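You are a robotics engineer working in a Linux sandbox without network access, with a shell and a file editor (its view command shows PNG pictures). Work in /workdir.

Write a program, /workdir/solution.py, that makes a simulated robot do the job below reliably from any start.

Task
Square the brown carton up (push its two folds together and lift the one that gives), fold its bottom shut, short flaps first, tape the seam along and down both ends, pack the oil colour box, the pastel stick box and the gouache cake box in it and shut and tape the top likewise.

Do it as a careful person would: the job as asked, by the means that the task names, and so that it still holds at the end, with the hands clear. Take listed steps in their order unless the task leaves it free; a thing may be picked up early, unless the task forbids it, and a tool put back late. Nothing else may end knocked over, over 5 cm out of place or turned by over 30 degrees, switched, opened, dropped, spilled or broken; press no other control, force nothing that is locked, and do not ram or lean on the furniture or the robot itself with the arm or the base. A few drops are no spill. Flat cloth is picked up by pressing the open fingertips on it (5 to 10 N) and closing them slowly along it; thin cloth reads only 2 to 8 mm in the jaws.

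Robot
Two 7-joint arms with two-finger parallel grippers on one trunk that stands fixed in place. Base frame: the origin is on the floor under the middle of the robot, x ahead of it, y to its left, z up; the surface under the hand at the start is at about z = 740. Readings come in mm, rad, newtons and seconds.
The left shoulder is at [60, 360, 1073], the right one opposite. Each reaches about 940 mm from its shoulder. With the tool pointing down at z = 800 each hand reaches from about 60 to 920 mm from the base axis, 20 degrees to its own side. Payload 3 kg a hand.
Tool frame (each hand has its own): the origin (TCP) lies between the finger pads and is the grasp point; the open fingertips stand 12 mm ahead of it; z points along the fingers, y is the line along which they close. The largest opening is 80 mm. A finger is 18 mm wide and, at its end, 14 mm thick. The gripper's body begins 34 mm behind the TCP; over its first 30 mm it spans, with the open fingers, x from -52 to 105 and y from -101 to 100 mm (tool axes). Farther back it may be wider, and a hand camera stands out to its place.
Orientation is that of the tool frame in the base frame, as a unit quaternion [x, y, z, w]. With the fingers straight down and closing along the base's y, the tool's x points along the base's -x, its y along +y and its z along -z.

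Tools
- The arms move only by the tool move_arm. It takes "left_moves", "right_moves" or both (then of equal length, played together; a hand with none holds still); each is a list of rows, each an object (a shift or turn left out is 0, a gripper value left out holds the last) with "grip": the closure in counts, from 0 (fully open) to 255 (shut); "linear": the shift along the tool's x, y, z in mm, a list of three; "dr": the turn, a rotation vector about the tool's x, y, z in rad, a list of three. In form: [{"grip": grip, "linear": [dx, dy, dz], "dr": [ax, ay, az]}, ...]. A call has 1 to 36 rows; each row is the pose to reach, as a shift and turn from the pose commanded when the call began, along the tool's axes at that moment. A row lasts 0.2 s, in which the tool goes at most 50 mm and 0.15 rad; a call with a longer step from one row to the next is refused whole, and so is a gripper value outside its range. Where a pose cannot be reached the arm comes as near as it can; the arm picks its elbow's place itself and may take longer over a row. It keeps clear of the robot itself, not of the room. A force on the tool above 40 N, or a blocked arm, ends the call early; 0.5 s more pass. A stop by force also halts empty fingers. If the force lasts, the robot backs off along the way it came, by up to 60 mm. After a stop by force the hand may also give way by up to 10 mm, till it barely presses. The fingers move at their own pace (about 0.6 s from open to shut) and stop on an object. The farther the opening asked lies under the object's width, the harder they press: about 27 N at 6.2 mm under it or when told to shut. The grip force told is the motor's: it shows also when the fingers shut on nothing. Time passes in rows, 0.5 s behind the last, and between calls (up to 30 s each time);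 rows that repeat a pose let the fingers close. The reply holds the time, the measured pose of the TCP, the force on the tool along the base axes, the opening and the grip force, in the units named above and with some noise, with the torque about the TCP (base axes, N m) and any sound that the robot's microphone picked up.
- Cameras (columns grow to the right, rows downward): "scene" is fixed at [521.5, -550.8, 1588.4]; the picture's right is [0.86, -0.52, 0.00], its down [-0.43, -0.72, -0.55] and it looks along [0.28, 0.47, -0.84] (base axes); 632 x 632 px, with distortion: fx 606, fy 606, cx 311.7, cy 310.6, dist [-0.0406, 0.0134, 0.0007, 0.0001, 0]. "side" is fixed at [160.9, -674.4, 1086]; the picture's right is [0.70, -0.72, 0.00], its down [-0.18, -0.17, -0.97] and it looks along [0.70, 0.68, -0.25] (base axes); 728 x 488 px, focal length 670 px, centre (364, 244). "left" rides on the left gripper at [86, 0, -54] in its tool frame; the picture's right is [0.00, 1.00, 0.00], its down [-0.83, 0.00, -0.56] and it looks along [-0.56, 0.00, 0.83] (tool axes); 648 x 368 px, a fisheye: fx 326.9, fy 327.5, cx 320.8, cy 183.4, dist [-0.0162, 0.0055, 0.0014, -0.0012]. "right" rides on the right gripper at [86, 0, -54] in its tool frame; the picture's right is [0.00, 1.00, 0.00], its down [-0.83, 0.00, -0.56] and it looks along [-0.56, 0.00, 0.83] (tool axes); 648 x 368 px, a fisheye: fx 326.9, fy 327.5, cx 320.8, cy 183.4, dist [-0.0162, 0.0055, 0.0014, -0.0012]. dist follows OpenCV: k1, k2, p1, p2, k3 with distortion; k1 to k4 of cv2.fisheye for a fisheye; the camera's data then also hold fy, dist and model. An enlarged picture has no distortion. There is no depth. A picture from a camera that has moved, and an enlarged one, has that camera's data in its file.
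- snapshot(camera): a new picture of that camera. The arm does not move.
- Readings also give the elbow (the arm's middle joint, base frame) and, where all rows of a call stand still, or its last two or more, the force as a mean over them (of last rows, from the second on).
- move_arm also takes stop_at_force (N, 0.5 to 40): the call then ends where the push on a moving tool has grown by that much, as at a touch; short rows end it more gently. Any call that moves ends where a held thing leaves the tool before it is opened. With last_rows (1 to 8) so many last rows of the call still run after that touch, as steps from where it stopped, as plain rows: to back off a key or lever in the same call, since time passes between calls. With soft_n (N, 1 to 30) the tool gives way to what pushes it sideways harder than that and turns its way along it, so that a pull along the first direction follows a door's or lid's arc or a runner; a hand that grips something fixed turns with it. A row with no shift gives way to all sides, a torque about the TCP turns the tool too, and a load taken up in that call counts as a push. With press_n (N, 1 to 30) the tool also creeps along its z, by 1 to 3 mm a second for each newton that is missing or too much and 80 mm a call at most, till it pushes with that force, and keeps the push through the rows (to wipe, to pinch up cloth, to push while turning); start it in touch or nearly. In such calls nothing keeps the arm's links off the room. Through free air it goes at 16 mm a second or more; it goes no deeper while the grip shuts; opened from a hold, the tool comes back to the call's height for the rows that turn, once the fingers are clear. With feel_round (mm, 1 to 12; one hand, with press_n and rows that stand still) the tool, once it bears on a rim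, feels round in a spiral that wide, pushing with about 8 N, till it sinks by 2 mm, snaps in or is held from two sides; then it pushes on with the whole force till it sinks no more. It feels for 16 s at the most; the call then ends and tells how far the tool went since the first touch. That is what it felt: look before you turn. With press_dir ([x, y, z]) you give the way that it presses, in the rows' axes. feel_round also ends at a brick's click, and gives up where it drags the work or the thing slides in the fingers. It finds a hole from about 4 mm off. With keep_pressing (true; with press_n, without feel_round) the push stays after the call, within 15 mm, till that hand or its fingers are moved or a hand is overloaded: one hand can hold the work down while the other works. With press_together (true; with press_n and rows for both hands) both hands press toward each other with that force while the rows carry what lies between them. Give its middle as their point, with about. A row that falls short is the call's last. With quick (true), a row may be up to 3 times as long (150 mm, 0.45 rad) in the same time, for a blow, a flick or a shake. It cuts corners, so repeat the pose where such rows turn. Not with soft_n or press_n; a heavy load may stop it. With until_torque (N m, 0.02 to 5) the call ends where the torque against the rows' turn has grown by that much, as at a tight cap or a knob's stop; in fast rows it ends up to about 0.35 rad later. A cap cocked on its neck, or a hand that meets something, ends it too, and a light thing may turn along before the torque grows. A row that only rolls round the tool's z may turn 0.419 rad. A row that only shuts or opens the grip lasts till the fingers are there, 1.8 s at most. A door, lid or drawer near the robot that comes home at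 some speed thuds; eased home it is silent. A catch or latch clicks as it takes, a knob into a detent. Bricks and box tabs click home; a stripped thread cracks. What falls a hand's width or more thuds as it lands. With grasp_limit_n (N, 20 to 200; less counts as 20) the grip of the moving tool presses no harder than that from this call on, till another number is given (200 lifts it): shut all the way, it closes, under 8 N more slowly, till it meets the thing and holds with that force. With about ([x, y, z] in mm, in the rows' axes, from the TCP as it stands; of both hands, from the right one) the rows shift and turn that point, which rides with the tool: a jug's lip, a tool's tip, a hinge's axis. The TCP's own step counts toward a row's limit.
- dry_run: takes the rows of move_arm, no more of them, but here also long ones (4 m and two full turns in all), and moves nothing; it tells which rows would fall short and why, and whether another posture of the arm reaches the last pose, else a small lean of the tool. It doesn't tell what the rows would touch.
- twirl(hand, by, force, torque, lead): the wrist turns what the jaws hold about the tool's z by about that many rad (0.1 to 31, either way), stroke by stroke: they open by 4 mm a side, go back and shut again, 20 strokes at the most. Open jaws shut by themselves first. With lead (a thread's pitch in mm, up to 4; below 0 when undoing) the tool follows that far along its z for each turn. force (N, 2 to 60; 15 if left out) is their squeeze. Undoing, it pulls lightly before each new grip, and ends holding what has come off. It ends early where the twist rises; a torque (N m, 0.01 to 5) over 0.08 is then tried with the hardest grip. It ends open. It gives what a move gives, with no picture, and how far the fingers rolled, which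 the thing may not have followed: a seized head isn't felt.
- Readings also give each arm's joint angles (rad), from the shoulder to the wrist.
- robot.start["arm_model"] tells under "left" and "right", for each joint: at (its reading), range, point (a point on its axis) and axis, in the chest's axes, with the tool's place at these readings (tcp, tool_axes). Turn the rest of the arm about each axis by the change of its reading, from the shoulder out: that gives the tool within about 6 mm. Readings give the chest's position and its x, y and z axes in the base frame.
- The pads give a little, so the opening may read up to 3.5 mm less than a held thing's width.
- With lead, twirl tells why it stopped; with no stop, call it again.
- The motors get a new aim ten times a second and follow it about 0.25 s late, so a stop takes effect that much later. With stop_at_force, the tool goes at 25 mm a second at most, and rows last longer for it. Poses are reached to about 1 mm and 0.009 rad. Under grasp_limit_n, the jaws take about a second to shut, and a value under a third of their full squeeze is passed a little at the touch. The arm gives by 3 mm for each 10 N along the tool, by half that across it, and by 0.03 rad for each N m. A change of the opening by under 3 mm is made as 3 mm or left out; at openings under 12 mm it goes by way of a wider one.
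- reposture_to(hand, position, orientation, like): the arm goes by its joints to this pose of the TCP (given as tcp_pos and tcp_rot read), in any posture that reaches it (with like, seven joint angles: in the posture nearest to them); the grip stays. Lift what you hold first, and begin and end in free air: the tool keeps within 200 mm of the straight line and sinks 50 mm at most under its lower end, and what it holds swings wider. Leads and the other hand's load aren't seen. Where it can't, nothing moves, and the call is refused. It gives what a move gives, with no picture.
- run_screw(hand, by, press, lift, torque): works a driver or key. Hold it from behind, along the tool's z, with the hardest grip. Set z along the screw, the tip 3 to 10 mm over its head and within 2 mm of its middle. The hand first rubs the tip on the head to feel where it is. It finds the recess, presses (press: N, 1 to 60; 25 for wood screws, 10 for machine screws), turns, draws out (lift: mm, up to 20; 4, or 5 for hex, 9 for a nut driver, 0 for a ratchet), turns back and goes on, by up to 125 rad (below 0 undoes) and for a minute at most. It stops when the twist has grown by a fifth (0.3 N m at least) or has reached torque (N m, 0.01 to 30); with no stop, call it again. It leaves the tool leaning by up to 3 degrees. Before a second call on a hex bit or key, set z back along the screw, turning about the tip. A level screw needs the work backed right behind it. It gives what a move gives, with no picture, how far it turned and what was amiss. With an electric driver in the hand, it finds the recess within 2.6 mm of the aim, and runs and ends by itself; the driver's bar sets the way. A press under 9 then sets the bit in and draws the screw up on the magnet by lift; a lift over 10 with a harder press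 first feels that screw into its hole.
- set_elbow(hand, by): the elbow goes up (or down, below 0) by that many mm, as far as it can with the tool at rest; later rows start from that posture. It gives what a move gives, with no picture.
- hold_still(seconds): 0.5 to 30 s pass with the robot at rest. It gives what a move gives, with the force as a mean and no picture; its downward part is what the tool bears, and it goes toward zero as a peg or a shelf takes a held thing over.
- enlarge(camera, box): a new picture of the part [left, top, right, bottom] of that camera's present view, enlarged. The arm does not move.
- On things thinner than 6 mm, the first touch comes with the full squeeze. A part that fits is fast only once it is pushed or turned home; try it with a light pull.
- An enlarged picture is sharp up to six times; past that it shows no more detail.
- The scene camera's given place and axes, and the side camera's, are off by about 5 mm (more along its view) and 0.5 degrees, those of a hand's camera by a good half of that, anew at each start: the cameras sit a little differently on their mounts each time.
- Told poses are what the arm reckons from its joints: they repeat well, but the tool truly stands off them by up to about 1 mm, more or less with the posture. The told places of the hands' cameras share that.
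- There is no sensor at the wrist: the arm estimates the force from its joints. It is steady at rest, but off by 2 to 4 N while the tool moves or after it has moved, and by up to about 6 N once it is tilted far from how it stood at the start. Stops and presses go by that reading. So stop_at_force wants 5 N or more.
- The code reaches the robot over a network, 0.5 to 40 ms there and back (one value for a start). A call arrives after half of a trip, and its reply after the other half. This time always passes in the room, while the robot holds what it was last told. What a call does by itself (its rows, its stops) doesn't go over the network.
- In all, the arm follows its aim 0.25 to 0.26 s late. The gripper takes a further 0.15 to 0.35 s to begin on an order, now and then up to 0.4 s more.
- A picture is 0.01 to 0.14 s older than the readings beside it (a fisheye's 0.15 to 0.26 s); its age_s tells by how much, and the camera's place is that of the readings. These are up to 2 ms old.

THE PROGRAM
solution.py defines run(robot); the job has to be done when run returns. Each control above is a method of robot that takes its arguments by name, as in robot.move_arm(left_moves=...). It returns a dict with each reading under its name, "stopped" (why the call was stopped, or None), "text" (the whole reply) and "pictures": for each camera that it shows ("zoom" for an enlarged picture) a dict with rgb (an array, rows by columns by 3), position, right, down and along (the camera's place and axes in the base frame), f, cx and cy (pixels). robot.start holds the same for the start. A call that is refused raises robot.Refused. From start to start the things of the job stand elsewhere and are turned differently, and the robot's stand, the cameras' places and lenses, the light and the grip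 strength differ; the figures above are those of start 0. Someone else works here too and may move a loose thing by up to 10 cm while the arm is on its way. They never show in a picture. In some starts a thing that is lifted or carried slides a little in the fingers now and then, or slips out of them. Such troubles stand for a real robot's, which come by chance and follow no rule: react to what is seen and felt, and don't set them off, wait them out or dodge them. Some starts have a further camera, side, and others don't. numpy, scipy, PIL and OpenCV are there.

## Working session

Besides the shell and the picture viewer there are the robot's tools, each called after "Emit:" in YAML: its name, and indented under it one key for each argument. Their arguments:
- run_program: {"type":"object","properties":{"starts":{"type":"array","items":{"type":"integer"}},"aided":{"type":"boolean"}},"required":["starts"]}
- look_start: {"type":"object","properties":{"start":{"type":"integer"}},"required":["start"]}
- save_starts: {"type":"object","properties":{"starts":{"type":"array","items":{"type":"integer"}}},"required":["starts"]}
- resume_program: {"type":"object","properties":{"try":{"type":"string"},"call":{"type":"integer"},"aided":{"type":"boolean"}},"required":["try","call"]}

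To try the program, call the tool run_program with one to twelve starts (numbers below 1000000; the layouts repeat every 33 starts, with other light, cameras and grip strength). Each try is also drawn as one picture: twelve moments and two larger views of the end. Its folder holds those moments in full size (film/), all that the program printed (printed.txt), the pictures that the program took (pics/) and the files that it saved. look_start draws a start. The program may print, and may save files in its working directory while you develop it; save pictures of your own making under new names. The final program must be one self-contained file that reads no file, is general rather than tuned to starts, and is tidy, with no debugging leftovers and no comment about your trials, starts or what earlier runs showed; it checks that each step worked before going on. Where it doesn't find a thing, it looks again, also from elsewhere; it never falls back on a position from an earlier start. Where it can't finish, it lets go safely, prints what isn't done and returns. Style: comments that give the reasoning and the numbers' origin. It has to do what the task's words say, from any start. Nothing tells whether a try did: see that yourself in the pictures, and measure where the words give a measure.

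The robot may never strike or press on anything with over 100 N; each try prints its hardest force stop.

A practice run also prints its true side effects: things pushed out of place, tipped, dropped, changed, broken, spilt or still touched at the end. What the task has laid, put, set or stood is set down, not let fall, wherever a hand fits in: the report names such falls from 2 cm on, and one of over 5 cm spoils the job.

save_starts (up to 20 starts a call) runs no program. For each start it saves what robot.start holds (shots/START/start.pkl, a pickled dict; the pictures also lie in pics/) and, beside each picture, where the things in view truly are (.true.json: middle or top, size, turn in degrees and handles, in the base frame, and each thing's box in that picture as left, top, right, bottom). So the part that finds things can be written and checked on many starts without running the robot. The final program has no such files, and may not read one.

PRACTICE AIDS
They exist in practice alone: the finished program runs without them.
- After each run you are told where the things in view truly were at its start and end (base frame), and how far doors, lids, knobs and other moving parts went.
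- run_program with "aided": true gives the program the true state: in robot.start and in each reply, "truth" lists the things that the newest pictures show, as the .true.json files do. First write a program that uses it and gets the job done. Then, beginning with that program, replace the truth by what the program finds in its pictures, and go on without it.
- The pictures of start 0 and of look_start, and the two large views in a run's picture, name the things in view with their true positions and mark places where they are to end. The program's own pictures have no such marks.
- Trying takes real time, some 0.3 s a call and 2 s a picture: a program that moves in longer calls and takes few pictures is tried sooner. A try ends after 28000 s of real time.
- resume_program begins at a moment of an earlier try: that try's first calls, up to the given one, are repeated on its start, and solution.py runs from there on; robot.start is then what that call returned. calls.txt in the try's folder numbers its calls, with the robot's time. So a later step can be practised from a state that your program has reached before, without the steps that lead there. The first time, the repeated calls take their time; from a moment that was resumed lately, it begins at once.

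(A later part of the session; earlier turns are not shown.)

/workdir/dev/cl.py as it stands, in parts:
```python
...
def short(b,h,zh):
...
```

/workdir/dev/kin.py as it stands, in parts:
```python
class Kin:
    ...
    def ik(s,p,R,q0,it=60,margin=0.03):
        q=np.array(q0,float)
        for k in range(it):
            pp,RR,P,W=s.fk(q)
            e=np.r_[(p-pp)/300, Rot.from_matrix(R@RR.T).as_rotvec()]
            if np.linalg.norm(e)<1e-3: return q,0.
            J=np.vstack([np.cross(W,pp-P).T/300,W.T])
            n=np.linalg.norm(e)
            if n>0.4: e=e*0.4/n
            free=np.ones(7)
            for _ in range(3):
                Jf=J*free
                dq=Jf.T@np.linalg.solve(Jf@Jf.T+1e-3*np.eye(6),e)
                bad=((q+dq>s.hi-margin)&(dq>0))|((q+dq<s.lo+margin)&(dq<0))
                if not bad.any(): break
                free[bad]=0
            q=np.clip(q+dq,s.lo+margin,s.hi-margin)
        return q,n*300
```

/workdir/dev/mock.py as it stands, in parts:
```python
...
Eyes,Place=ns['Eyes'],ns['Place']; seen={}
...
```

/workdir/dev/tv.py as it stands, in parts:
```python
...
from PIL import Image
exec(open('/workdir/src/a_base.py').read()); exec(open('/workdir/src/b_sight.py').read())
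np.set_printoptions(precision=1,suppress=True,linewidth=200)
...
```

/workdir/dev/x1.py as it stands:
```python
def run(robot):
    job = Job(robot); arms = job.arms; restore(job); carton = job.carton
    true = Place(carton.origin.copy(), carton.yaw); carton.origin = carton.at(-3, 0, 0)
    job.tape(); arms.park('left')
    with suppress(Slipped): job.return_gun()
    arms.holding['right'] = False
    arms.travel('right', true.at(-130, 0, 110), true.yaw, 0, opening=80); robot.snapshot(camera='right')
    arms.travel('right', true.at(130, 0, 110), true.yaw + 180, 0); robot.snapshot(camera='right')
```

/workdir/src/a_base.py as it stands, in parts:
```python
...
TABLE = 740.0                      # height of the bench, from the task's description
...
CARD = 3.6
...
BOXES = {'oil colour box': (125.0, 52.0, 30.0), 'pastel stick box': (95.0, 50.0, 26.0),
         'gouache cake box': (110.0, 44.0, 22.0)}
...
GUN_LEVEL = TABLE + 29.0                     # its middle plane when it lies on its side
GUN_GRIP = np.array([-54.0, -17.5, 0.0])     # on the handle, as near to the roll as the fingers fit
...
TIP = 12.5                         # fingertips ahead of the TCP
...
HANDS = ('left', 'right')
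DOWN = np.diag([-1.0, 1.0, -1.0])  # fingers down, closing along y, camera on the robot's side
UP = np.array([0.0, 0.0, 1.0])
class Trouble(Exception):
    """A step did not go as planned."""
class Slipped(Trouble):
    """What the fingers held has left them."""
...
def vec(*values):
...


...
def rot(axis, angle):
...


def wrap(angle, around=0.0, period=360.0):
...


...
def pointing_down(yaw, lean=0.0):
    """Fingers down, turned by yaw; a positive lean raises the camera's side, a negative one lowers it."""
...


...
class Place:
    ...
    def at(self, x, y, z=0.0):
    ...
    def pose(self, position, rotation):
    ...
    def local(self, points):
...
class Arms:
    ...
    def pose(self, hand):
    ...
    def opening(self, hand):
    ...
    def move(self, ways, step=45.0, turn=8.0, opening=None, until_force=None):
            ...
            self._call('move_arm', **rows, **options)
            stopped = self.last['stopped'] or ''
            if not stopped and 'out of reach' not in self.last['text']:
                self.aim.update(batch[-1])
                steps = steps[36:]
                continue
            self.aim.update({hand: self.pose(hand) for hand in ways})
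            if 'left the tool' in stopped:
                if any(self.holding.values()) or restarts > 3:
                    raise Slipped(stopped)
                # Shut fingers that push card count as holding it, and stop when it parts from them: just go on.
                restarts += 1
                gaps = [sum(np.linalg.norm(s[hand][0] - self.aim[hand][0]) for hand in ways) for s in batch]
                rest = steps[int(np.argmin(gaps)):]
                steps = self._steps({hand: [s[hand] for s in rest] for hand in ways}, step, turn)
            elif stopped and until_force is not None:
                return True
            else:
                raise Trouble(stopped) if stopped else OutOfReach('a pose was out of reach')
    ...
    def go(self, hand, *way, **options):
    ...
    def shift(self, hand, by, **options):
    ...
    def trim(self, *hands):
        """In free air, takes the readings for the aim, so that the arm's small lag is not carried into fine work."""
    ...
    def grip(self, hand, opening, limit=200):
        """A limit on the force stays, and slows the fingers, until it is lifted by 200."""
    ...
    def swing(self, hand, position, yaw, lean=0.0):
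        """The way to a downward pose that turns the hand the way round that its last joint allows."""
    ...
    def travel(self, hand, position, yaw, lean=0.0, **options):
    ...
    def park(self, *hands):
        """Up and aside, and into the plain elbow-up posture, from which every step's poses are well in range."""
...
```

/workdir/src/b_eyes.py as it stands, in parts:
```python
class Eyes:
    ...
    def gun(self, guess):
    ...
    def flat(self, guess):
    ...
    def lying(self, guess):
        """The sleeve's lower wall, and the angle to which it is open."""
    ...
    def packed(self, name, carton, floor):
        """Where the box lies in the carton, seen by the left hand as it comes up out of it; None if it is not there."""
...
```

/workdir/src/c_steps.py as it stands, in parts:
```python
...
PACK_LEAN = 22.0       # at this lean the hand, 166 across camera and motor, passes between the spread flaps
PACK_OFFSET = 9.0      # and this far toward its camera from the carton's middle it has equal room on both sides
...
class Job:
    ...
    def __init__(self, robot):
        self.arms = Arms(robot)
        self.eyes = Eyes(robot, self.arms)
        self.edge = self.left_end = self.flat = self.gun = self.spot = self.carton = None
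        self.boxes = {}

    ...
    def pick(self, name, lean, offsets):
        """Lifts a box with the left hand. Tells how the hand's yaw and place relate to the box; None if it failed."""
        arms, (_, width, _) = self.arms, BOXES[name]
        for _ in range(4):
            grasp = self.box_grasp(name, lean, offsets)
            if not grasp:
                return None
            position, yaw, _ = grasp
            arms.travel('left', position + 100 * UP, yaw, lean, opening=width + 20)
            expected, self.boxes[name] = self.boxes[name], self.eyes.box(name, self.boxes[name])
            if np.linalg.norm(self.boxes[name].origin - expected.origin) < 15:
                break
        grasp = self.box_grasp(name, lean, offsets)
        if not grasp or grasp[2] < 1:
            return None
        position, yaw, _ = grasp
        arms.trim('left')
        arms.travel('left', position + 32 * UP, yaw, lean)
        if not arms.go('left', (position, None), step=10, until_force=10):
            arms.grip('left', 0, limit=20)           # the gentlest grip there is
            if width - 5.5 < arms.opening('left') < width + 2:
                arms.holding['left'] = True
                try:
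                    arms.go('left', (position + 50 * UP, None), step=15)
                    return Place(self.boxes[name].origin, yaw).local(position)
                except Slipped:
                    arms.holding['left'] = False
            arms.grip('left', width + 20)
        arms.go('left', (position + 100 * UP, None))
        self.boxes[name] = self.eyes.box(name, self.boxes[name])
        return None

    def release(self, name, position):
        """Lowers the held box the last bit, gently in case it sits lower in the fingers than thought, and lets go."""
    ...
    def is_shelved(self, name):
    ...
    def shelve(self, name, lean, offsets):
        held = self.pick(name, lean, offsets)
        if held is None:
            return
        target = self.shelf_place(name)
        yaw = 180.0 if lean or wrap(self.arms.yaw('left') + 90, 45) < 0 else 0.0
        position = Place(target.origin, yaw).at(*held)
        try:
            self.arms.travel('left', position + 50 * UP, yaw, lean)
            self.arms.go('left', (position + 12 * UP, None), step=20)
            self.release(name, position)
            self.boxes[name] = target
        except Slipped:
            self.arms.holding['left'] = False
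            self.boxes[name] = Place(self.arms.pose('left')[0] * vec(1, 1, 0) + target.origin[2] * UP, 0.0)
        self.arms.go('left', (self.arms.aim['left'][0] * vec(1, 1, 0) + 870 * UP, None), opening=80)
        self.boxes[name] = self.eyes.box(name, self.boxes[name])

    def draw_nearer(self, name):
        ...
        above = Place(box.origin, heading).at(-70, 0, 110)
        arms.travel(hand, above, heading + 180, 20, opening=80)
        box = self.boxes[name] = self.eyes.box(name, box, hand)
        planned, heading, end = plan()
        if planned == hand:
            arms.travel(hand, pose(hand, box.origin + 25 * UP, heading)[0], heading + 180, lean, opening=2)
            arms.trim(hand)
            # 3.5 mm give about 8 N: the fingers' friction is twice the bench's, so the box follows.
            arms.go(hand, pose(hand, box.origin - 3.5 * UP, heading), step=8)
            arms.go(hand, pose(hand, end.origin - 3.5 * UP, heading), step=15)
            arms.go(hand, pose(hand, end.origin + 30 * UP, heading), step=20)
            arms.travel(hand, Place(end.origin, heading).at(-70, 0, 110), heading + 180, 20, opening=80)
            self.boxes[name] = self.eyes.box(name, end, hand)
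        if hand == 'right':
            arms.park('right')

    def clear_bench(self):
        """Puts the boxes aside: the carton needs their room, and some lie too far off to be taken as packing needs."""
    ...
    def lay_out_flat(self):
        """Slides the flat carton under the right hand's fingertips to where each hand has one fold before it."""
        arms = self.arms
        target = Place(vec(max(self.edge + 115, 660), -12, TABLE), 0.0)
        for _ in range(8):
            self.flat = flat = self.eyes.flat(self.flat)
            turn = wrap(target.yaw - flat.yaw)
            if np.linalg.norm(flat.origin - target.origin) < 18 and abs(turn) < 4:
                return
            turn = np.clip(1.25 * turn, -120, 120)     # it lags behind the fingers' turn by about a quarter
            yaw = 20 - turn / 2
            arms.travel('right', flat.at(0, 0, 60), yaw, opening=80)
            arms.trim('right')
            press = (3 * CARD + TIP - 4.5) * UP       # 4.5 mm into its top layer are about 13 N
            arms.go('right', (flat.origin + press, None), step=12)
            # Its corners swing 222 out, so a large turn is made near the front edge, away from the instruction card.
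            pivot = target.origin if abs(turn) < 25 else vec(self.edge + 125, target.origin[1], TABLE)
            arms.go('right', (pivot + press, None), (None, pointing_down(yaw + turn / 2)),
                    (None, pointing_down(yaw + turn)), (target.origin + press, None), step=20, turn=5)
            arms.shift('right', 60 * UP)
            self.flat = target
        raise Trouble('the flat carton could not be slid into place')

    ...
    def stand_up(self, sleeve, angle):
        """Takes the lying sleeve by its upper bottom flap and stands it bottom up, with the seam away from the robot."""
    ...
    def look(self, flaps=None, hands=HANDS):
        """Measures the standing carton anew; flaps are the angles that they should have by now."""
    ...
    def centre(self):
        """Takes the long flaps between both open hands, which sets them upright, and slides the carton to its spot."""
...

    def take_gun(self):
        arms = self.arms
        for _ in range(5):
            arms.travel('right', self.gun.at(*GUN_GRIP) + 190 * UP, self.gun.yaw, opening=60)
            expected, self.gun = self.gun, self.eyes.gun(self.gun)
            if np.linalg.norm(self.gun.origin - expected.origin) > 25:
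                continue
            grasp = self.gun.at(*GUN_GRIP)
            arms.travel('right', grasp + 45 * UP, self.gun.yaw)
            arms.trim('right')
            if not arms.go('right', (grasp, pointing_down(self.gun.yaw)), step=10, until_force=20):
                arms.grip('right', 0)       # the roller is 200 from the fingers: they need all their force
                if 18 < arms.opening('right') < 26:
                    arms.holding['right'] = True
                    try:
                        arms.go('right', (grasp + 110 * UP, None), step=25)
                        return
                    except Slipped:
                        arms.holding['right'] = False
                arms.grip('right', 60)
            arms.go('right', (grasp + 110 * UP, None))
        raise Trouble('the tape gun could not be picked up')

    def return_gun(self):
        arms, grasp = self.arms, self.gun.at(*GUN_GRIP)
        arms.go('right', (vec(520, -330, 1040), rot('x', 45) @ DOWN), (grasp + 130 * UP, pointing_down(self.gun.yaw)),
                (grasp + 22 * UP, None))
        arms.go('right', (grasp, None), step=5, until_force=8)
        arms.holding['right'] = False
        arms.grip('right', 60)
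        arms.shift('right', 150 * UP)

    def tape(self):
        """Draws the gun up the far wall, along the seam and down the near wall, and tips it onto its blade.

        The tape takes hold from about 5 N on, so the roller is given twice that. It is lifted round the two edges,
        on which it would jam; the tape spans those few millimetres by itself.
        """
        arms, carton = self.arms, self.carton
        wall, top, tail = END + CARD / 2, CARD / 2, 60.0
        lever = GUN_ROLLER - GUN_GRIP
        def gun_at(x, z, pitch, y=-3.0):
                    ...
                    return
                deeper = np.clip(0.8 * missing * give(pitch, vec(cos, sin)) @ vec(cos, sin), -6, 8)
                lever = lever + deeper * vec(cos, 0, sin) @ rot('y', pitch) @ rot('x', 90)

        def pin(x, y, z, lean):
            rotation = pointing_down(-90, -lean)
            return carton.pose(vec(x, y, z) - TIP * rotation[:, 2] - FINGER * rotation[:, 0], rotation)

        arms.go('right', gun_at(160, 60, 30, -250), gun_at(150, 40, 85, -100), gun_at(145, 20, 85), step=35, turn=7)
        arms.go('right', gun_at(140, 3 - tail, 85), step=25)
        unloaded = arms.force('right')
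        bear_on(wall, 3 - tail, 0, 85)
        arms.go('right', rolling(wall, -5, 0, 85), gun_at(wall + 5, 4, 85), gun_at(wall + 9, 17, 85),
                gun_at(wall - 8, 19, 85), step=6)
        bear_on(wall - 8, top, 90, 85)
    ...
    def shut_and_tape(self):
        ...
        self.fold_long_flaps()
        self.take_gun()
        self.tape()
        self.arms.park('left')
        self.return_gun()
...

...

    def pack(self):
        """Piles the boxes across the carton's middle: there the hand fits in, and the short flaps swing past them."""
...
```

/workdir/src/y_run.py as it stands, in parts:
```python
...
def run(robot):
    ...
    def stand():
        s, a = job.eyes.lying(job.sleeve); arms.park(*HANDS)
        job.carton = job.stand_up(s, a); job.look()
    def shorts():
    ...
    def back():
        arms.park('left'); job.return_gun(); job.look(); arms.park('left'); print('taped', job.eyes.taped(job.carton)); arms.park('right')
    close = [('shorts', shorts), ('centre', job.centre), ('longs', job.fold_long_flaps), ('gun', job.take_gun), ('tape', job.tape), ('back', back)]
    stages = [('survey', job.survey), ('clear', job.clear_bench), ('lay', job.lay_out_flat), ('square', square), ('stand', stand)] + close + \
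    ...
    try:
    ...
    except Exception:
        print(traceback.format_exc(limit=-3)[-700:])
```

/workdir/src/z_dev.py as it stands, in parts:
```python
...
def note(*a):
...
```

```bash
cd /workdir
python3 - <<'E'
p='/workdir/src/c_steps.py'; s=open(p).read()
s=s.replace('''            press = (3 * CARD + TIP - 4.5) * UP       # 4.5 mm into its top layer are about 13 N
            arms.go('right', (flat.origin + press, None), step=12)
''','''            press = (12.4 + TIP - 6) * UP             # 6 mm into its top layer are about 14 N
            arms.go('right', (flat.origin + press + 10 * UP, None), step=12)
            arms.go('right', (flat.origin + press, None), step=2)
''')
s=s.replace('''            arms.go(hand, pose(hand, box.origin - 3.5 * UP, heading), step=8)
''','''            arms.go(hand, pose(hand, box.origin + 6 * UP, heading), step=8)
            arms.go(hand, pose(hand, box.origin - 3.5 * UP, heading), step=2.5)
''')
a=s.index("    def take_gun(self):"); b=s.index("    def tape(self):")
s=s[:a]+'''    def take_gun(self):
        """Lifts the gun off the bench. Where it lay before it was first touched is where it will be put back."""
        arms = self.arms
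        for _ in range(6):
            arms.travel('right', self.gun.at(*GUN_GRIP) + 190 * UP, self.gun.yaw, opening=60)
            expected, self.gun = self.gun, self.eyes.gun(self.gun)
            if np.linalg.norm(self.gun.origin - expected.origin) > 25 or abs(wrap(self.gun.yaw - expected.yaw)) > 15:
                continue
            self.gun_home = self.gun_home or self.gun
            grasp = self.gun.at(*GUN_GRIP)
            arms.travel('right', grasp + 45 * UP, self.gun.yaw)
            arms.trim('right')
            if not arms.go('right', (grasp, pointing_down(self.gun.yaw)), step=10, until_force=20):
                arms.grip('right', 0)       # the roller is 200 from the fingers: they need all their force
                if 18 < arms.opening('right') < 26:
                    arms.holding['right'] = True
                    with suppress(Slipped):
                        return arms.go('right', (grasp + 40 * UP, None), step=15)
                arms.grip('right', 60)
            arms.go('right', (grasp + 110 * UP, None))
        raise Trouble('the tape gun could not be picked up')

    def lose_gun(self):
        """After a slip: the gun is looked for below where it left the hand."""
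        self.gun = Place(self.arms.aim['right'][0] * vec(1, 1, 0) + GUN_LEVEL * UP, self.gun.yaw)
        self.arms.park('right')
        self.gun = self.eyes.gun(self.gun)

    def fetch_gun(self):
        """Brings the gun beside the carton, laid flat and low until it has to be turned upright."""
        for _ in range(4):
            self.take_gun()
            try:
                return self.arms.go('right', self.carton.pose(vec(-40, -330, 0), pointing_down(15))[0:1] + (None,))
            except Slipped:
                self.lose_gun()
        raise Trouble('the tape gun keeps slipping')

    def return_gun(self):
        arms, home = self.arms, self.gun_home
        grasp = home.at(*GUN_GRIP)
        way = [(vec(520, -330, 1040), rot('x', 45) @ DOWN), (grasp + 130 * UP, pointing_down(home.yaw))]
        for _ in range(4):
            try:
                if not arms.holding['right']:
                    self.lose_gun()
                    if np.linalg.norm(self.gun.origin - home.origin) < 25 and abs(wrap(self.gun.yaw - home.yaw)) < 12:
                        break
                    self.take_gun()
                    way = arms.swing('right', grasp + 40 * UP, home.yaw)
                arms.go('right', *way, (grasp + 30 * UP, None))
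                arms.go('right', (grasp, None), step=5, until_force=8)
                arms.holding['right'] = False
                arms.grip('right', 60)
                arms.shift('right', 150 * UP)
                self.gun = home
                break
            except Slipped:
                continue
        self.gun_home = None

'''+s[b:]
a=s.index("    def fetch_gun(self):"); b=s.index("    def return_gun(self):")
s=s[:a]+s[b:]
s=s.replace("self.flat = self.gun = self.spot","self.flat = self.gun = self.gun_home = self.spot")
s=s.replace("""        arms.go('right', gun_at(160, 60, 30, -250), gun_at(150, 40, 85, -100), gun_at(145, 20, 85), step=35, turn=7)
""","""        for _ in range(4):
            self.take_gun()
            with suppress(Slipped):
                arms.shift('right', 70 * UP, step=25)
                arms.go('right', gun_at(160, 60, 30, -250), gun_at(150, 40, 85, -100), gun_at(145, 20, 85), step=35, turn=7)
                break
            self.lose_gun()
        else:
            raise Trouble('the tape gun keeps slipping')
""")
s=s.replace("        self.take_gun()\n        self.tape()\n","        self.tape()\n")
s=s.replace('''                try:
                    arms.go('left', (position + 50 * UP, None), step=15)
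                    return Place(self.boxes[name].origin, yaw).local(position)
                except Slipped:
                    arms.holding['left'] = False
''','''                with suppress(Slipped):
                    arms.go('left', (position + 45 * UP, None), step=15)
                    return Place(self.boxes[name].origin, yaw).local(position)
''')
s=s.replace("self.arms.travel('left', position + 50 * UP, yaw, lean)","self.arms.travel('left', position + 45 * UP, yaw, lean)")
s=s.replace("""        except Slipped:
            self.arms.holding['left'] = False
            self.boxes[name] = Place(self.arms.pose""","""        except Slipped:
            self.boxes[name] = Place(self.arms.pose""")
a=s.index("    def pack(self):")
s=s[:a]+'''    def put_in(self, name, floor):
        """Carries a box low to beside the carton, then up, over the flap and down onto the pile."""
        arms, carton, height = self.arms, self.carton, BOXES[name][2]
        arms.park(*HANDS)
        arms.travel('left', vec(650, 250, 1000), -110, PACK_LEAN)
        held = self.pick(name, PACK_LEAN, (PACK_OFFSET,))
        if held is None:
            return False
        yaw, level = carton.yaw - 90, vec(1, 1, 0)
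        middle, beside = carton.at(0, PACK_OFFSET) * level, carton.at(0, 215) * level
        # The hand cannot go below 779 without touching the walls: the lowest box is let go 8 mm short.
        position = middle + max(779, floor + height + held[2]) * UP
        try:
            arms.travel('left', beside + arms.aim['left'][0][2] * UP, yaw, PACK_LEAN)
            arms.go('left', (beside + 950 * UP, None), (middle + 950 * UP, None), step=35)
            arms.trim('left')
            arms.go('left', (position + 15 * UP, pointing_down(yaw, PACK_LEAN)), step=15)
            self.release(name, position)
        except Slipped:
            self.boxes[name] = Place(arms.aim['left'][0] * level + (TABLE + height) * UP, yaw)
        arms.go('left', (arms.aim['left'][0] * level + 980 * UP, None), step=25)
        box = self.eyes.packed(name, carton, floor)
        if box and np.abs(carton.local(box.origin)[:2]).max() < 70:
            return True
        self.boxes[name] = self.eyes.box(name, self.boxes[name])
        return False

    def pack(self):
        """Piles the boxes across the carton's middle: there the hand fits in, and the short flaps swing past them."""
        floor = TABLE + CARD
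        for name, (_, _, height) in BOXES.items():
            for _ in range(5):
                if not self.is_shelved(name):
                    self.clear_bench()
                if self.put_in(name, floor):
                    break
            else:
                raise Trouble(f'the {name} could not be packed')
            del self.boxes[name]
            floor += height
            self.look()
        self.centre()
'''
open(p,'w').write(s)
p='/workdir/src/a_base.py'; s=open(p).read()
s=s.replace("""                if any(self.holding.values()) or restarts > 3:
                    raise Slipped(stopped)
""","""                hand = 'left' if 'left hand' in stopped else 'right'
                if self.holding[hand] or restarts > 3:
                    self.holding[hand] = False
                    raise Slipped(f'something slipped from the {hand} hand')
""")
open(p,'w').write(s)
p='/workdir/src/y_run.py'; s=open(p).read()
s=s.replace("('gun', job.take_gun), ","")
s=s.replace("        print(traceback.format_exc(limit=-3)[-700:])","        note(traceback.format_exc()); print(n, repr(sys.exc_info()[1])[:150])")
s=s.replace("""        s, a = job.eyes.lying(job.sleeve); arms.park(*HANDS)
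        job.carton = job.stand_up(s, a); job.look()""","""        for _ in range(3):
            s, a = job.eyes.lying(job.sleeve); arms.park(*HANDS)
            with suppress(Slipped): job.carton = job.stand_up(s, a); break
            print('carton slipped'); arms.grip('right', 50); arms.shift('right', -60 * arms.aim['right'][1][:, 2]); arms.park('right')
        job.look()""")
open(p,'w').write(s)
E
dev/m; python3 dev/mock.py 063_start18; grep -h "left the tool" runs/0*/log.txt | grep -o "stopped in.*tool" | sed 's/[0-9]\+/N/' | sort | uniq -c
```

```text
taped True
taped True
mock ended t 584 calls 322
      5 stopped in row N (left hand): the held thing left the tool
      1 stopped in row N (right hand): the held thing left the tool
```

```bash
cd /workdir && wc -l src/*.py
```

```text
  274 src/a_base.py
  104 src/b_eyes.py
  433 src/b_sight.py
  665 src/c_steps.py
   29 src/y_run.py
   92 src/z_dev.py
 1597 total
```

```bash
cd /workdir && cat src/a_base.py
```

```text
"""Erect a flat carton, tape its bottom, pack three paint boxes, tape its top.

Lengths are in mm, angles in degrees, forces in N; poses are (position, rotation matrix) in the base frame.
"""
from contextlib import suppress
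from dataclasses import dataclass, field

import cv2
import numpy as np
from scipy.optimize import minimize
from scipy.spatial.transform import Rotation

# ---------------------------------------------------------------- the things and the robot

TABLE = 740.0                      # height of the bench, from the task's description

# The carton. Creases lie in the middle of the card, so they are a card's thickness wider than the inside.
CARD = 3.6
LENGTH, WIDTH = 220.0, 150.0       # walls from crease to crease
END, SIDE = 111.6, 76.6            # from the middle to the hinges of the short and of the long flaps
FLAP = 75.0
WALL = 96.0                        # height of the long walls
SHORT_DROP = 4.0                   # the short flaps are hinged a card's thickness lower, to lie under the long ones
FLAT_SIZE = (2 * FLAP + WALL, LENGTH + WIDTH)
RIM_UPRIGHT = TABLE + CARD / 2 + WALL        # long flaps' hinges, with the carton on its shut bottom
RIM_INVERTED = TABLE + FLAP + 1.0 + WALL     # and with it standing on its open top flaps

# The boxes, lowest of the pile first: length, width, height.
BOXES = {'oil colour box': (125.0, 52.0, 30.0), 'pastel stick box': (95.0, 50.0, 26.0),
         'gouache cake box': (110.0, 44.0, 22.0)}

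# The tape gun in its own axes: origin in the middle of its outline, x to the nose, z across its flat sides.
GUN_LEVEL = TABLE + 29.0                     # its middle plane when it lies on its side
GUN_GRIP = np.array([-54.0, -17.5, 0.0])     # on the handle, as near to the roll as the fingers fit
GUN_ROLL = np.array([34.0, 10.0, 25.0])      # the middle of the roll's upper side
GUN_ROLLER = np.array([140.5, -51.0, 0.0])
ROLLER_RADIUS = 12.0

TIP = 12.5                         # fingertips ahead of the TCP
FINGER = 9.0                       # half a finger's width
OUTWARD = {'left': 1, 'right': -1}
SHOULDER = {'left': np.array([60.0, 360.0, 1073.0]), 'right': np.array([60.0, -360.0, 1073.0])}
HANDS = ('left', 'right')
DOWN = np.diag([-1.0, 1.0, -1.0])  # fingers down, closing along y, camera on the robot's side
UP = np.array([0.0, 0.0, 1.0])


class Trouble(Exception):
    """A step did not go as planned."""


class Slipped(Trouble):
    """What the fingers held has left them."""


class OutOfReach(Trouble):
    """An arm came to the end of a joint's range."""


# ---------------------------------------------------------------- geometry

def vec(*values):
    return np.array(values, float)


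def unit(v):
    return np.asarray(v, float) / np.linalg.norm(v)


def cos_sin(angle):
    return np.cos(np.radians(angle)), np.sin(np.radians(angle))


def rot(axis, angle):
    return Rotation.from_euler(axis, angle, degrees=True).as_matrix()


def wrap(angle, around=0.0, period=360.0):
    return (angle - around + period / 2) % period - period / 2 + around


def bearing(v):
    return np.degrees(np.arctan2(v[1], v[0]))


def pointing_down(yaw, lean=0.0):
    """Fingers down, turned by yaw; a positive lean raises the camera's side, a negative one lowers it."""
    return rot('z', yaw) @ rot('y', lean) @ DOWN


def in_reach(hand, position, rotation):
    """Whether the wrist's centre, 210 behind the TCP and 88 toward the arm, stays 10 short of the stretched arm."""
    wrist = position - 210 * rotation[:, 2] - SHOULDER[hand]
    along = wrist @ rotation[:, 2]
    return np.hypot(along, np.sqrt(wrist @ wrist - along ** 2) - 88) < 705


@dataclass
class Place:
    """A point and a turn about the vertical: the axes in which a step's moves are laid out."""
    origin: np.ndarray
    yaw: float

    @property
    def turn(self):
        return rot('z', self.yaw)

    def at(self, x, y, z=0.0):
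        return self.origin + self.turn @ vec(x, y, z)

    def pose(self, position, rotation):
        return self.at(*position), self.turn @ rotation

    def local(self, points):
        return (points - self.origin) @ self.turn


@dataclass
class Standing(Place):
    """The carton on end: origin in the middle of its upper rim, x along the seam and away from the robot."""
    skew: float = 0.0                                                # by how much it is out of square
    flaps: np.ndarray = field(default_factory=lambda: np.zeros(4))   # near, far, right, left; 0 upright, 90 shut


# ---------------------------------------------------------------- the arms

def counts(opening):
    return int(round(255 * (1 - np.clip(opening, 0, 80) / 80)))


class Arms:
    """Moves the hands along poses given in the base frame, and keeps the last readings."""

    def __init__(self, robot):
        self.robot = robot
        self.last = robot.start
        self.aim = {hand: self.pose(hand) for hand in HANDS}     # rows count from the pose last commanded
        self.holding = dict.fromkeys(HANDS, False)
        self.heard = ''

    def pose(self, hand):
        return (np.array(self.last[hand + '_tcp_pos'], float),
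                Rotation.from_quat(self.last[hand + '_tcp_rot']).as_matrix())

    def force(self, hand):
        return np.array(self.last[hand + '_contact_force'], float)

    def opening(self, hand):
        return self.last[hand + '_opening']

    def _call(self, method, **arguments):
        self.last = getattr(self.robot, method)(**arguments)
        self.heard += ' '.join(line for line in self.last['text'].split('\n') if line.startswith('heard'))

    def _steps(self, ways, step, turn):
        """Cuts the hands' ways into rows, so that both reach each of their way points together."""
        here = {hand: self.aim[hand] for hand in ways}
        steps = []
        for points in zip(*ways.values()):
            legs = {}
            for hand, (position, rotation) in zip(ways, points):
                p, r = here[hand]
                here[hand] = (p if position is None else position, r if rotation is None else rotation)
                legs[hand] = (p, here[hand][0] - p, r, Rotation.from_matrix(here[hand][1] @ r.T).as_rotvec())
            n = max(max(np.linalg.norm(shift) / step, np.degrees(np.linalg.norm(spin)) / turn)
                    for _, shift, _, spin in legs.values())
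            n = max(1, int(np.ceil(n)))
            steps += [{hand: (p + shift * i / n, Rotation.from_rotvec(spin * i / n).as_matrix() @ r)
                       for hand, (p, shift, r, spin) in legs.items()} for i in range(1, n + 1)]
        return steps

    def _row(self, hand, pose, opening):
        p, r = self.aim[hand]
        row = {'linear': (r.T @ (pose[0] - p)).tolist(), 'dr': Rotation.from_matrix(r.T @ pose[1]).as_rotvec().tolist()}
        return row if opening is None else {**row, 'grip': counts(opening)}

    def move(self, ways, step=45.0, turn=8.0, opening=None, until_force=None):
        """Plays {hand: [(position, rotation), ...]}, at most step mm and turn degrees a row; None keeps what is.

        With until_force it tells whether a touch ended the move; any other stop raises Trouble.
        """
        steps = self._steps(ways, step, turn)
        options = {} if until_force is None else {'stop_at_force': until_force}
        restarts = 0
        while steps:
            batch = steps[:36]
            rows = {hand + '_moves': [self._row(hand, s[hand], opening) for s in batch] for hand in ways}
            self._call('move_arm', **rows, **options)
            stopped = self.last['stopped'] or ''
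            if not stopped and 'out of reach' not in self.last['text']:
                self.aim.update(batch[-1])
                steps = steps[36:]
                continue
            self.aim.update({hand: self.pose(hand) for hand in ways})
            if 'left the tool' in stopped:
                hand = 'left' if 'left hand' in stopped else 'right'
                if self.holding[hand] or restarts > 3:
                    self.holding[hand] = False
                    raise Slipped(f'something slipped from the {hand} hand')
                # Shut fingers that push card count as holding it, and stop when it parts from them: just go on.
                restarts += 1
                gaps = [sum(np.linalg.norm(s[hand][0] - self.aim[hand][0]) for hand in ways) for s in batch]
                rest = steps[int(np.argmin(gaps)):]
                steps = self._steps({hand: [s[hand] for s in rest] for hand in ways}, step, turn)
            elif stopped and until_force is not None:
                return True
            else:
                raise Trouble(stopped) if stopped else OutOfReach('a pose was out of reach')
        return False

    def go(self, hand, *way, **options):
        return self.move({hand: way}, **options)

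    def both(self, pose, *stations, **options):
        """Moves both hands through pose(hand, *station) for each station."""
        return self.move({hand: [pose(hand, *station) for station in stations] for hand in HANDS}, **options)

    def shift(self, hand, by, **options):
        return self.go(hand, (self.aim[hand][0] + by, None), **options)

    def trim(self, *hands):
        """In free air, takes the readings for the aim, so that the arm's small lag is not carried into fine work."""
        self.aim.update({hand: self.pose(hand) for hand in hands})

    def grip(self, hand, opening, limit=200):
        """A limit on the force stays, and slows the fingers, until it is lifted by 200."""
        self._call('move_arm', **{hand + '_moves': [{'grip': counts(opening)}]}, grasp_limit_n=limit)

    def rest(self, seconds=0.5):
        self._call('hold_still', seconds=seconds)

    def yaw(self, hand):
        """The yaw of a hand that points down, counted on past 180 as its last joint has it."""
        position, rotation = self.aim[hand]
        by_joint = OUTWARD[hand] * np.degrees(self.last[hand + '_joint angles'][6]) + bearing(position - SHOULDER[hand])
        return wrap(bearing(rotation[:, 1]) - 90, by_joint)

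    def swing(self, hand, position, yaw, lean=0.0):
        """The way to a downward pose that turns the hand the way round that its last joint allows."""
        p0, r0 = self.aim[hand]
        yaw0, lean0 = self.yaw(hand), np.degrees(np.arcsin(r0[2, 0]))
        yaw = wrap(yaw, bearing(position - SHOULDER[hand]) - 45 * OUTWARD[hand])     # the joint runs from -209 to 119
        return [(p0 + (position - p0) * k, pointing_down(yaw0 + (yaw - yaw0) * k, lean0 + (lean - lean0) * k))
                for k in (1 / 3, 2 / 3, 1)]

    def travel(self, hand, position, yaw, lean=0.0, **options):
        self.travel_together({hand: (position, yaw, lean)}, **options)

    def travel_together(self, goals, **options):
        """Through free air to {hand: (position, yaw, lean)}; an arm that has wound itself up starts afresh."""
        with suppress(OutOfReach):
            self.move({hand: self.swing(hand, *goal) for hand, goal in goals.items()}, **options)
            # With the upper arm upright, joints 1 and 3 are in line and may creep against each other.
            if all(abs(self.last[hand + '_joint angles'][2]) < 1.9 for hand in goals):
                return
        self.park(*goals)
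        self.move({hand: self.swing(hand, *goal) for hand, goal in goals.items()}, **options)

    def park(self, *hands):
        """Up and aside, and into the plain elbow-up posture, from which every step's poses are well in range."""
        for hand in hands:
            side = OUTWARD[hand]
            home, yaw = vec(500, side * 380, 1100), -side * 45
            p = self.aim[hand][0]
            # What is left undone here by a joint at its end, the change of posture makes up for.
            with suppress(OutOfReach):
                self.go(hand, (vec(p[0], p[1], max(p[2], 1000)), None))
            with suppress(OutOfReach):
                self.go(hand, *self.swing(hand, home, yaw), opening=None if self.holding[hand] else 80)
            if np.linalg.norm(self.aim[hand][0] - home) > 1 or abs(self.last[hand + '_joint angles'][2]) > 0.4:
                self._call('reposture_to', hand=hand, position=home.tolist(),
                           orientation=Rotation.from_matrix(pointing_down(yaw)).as_quat().tolist(),
                           like=[0.0, -0.2, 0.0, 2.2, 0.0, 1.1, -np.pi / 4])
                self.trim(hand)
```

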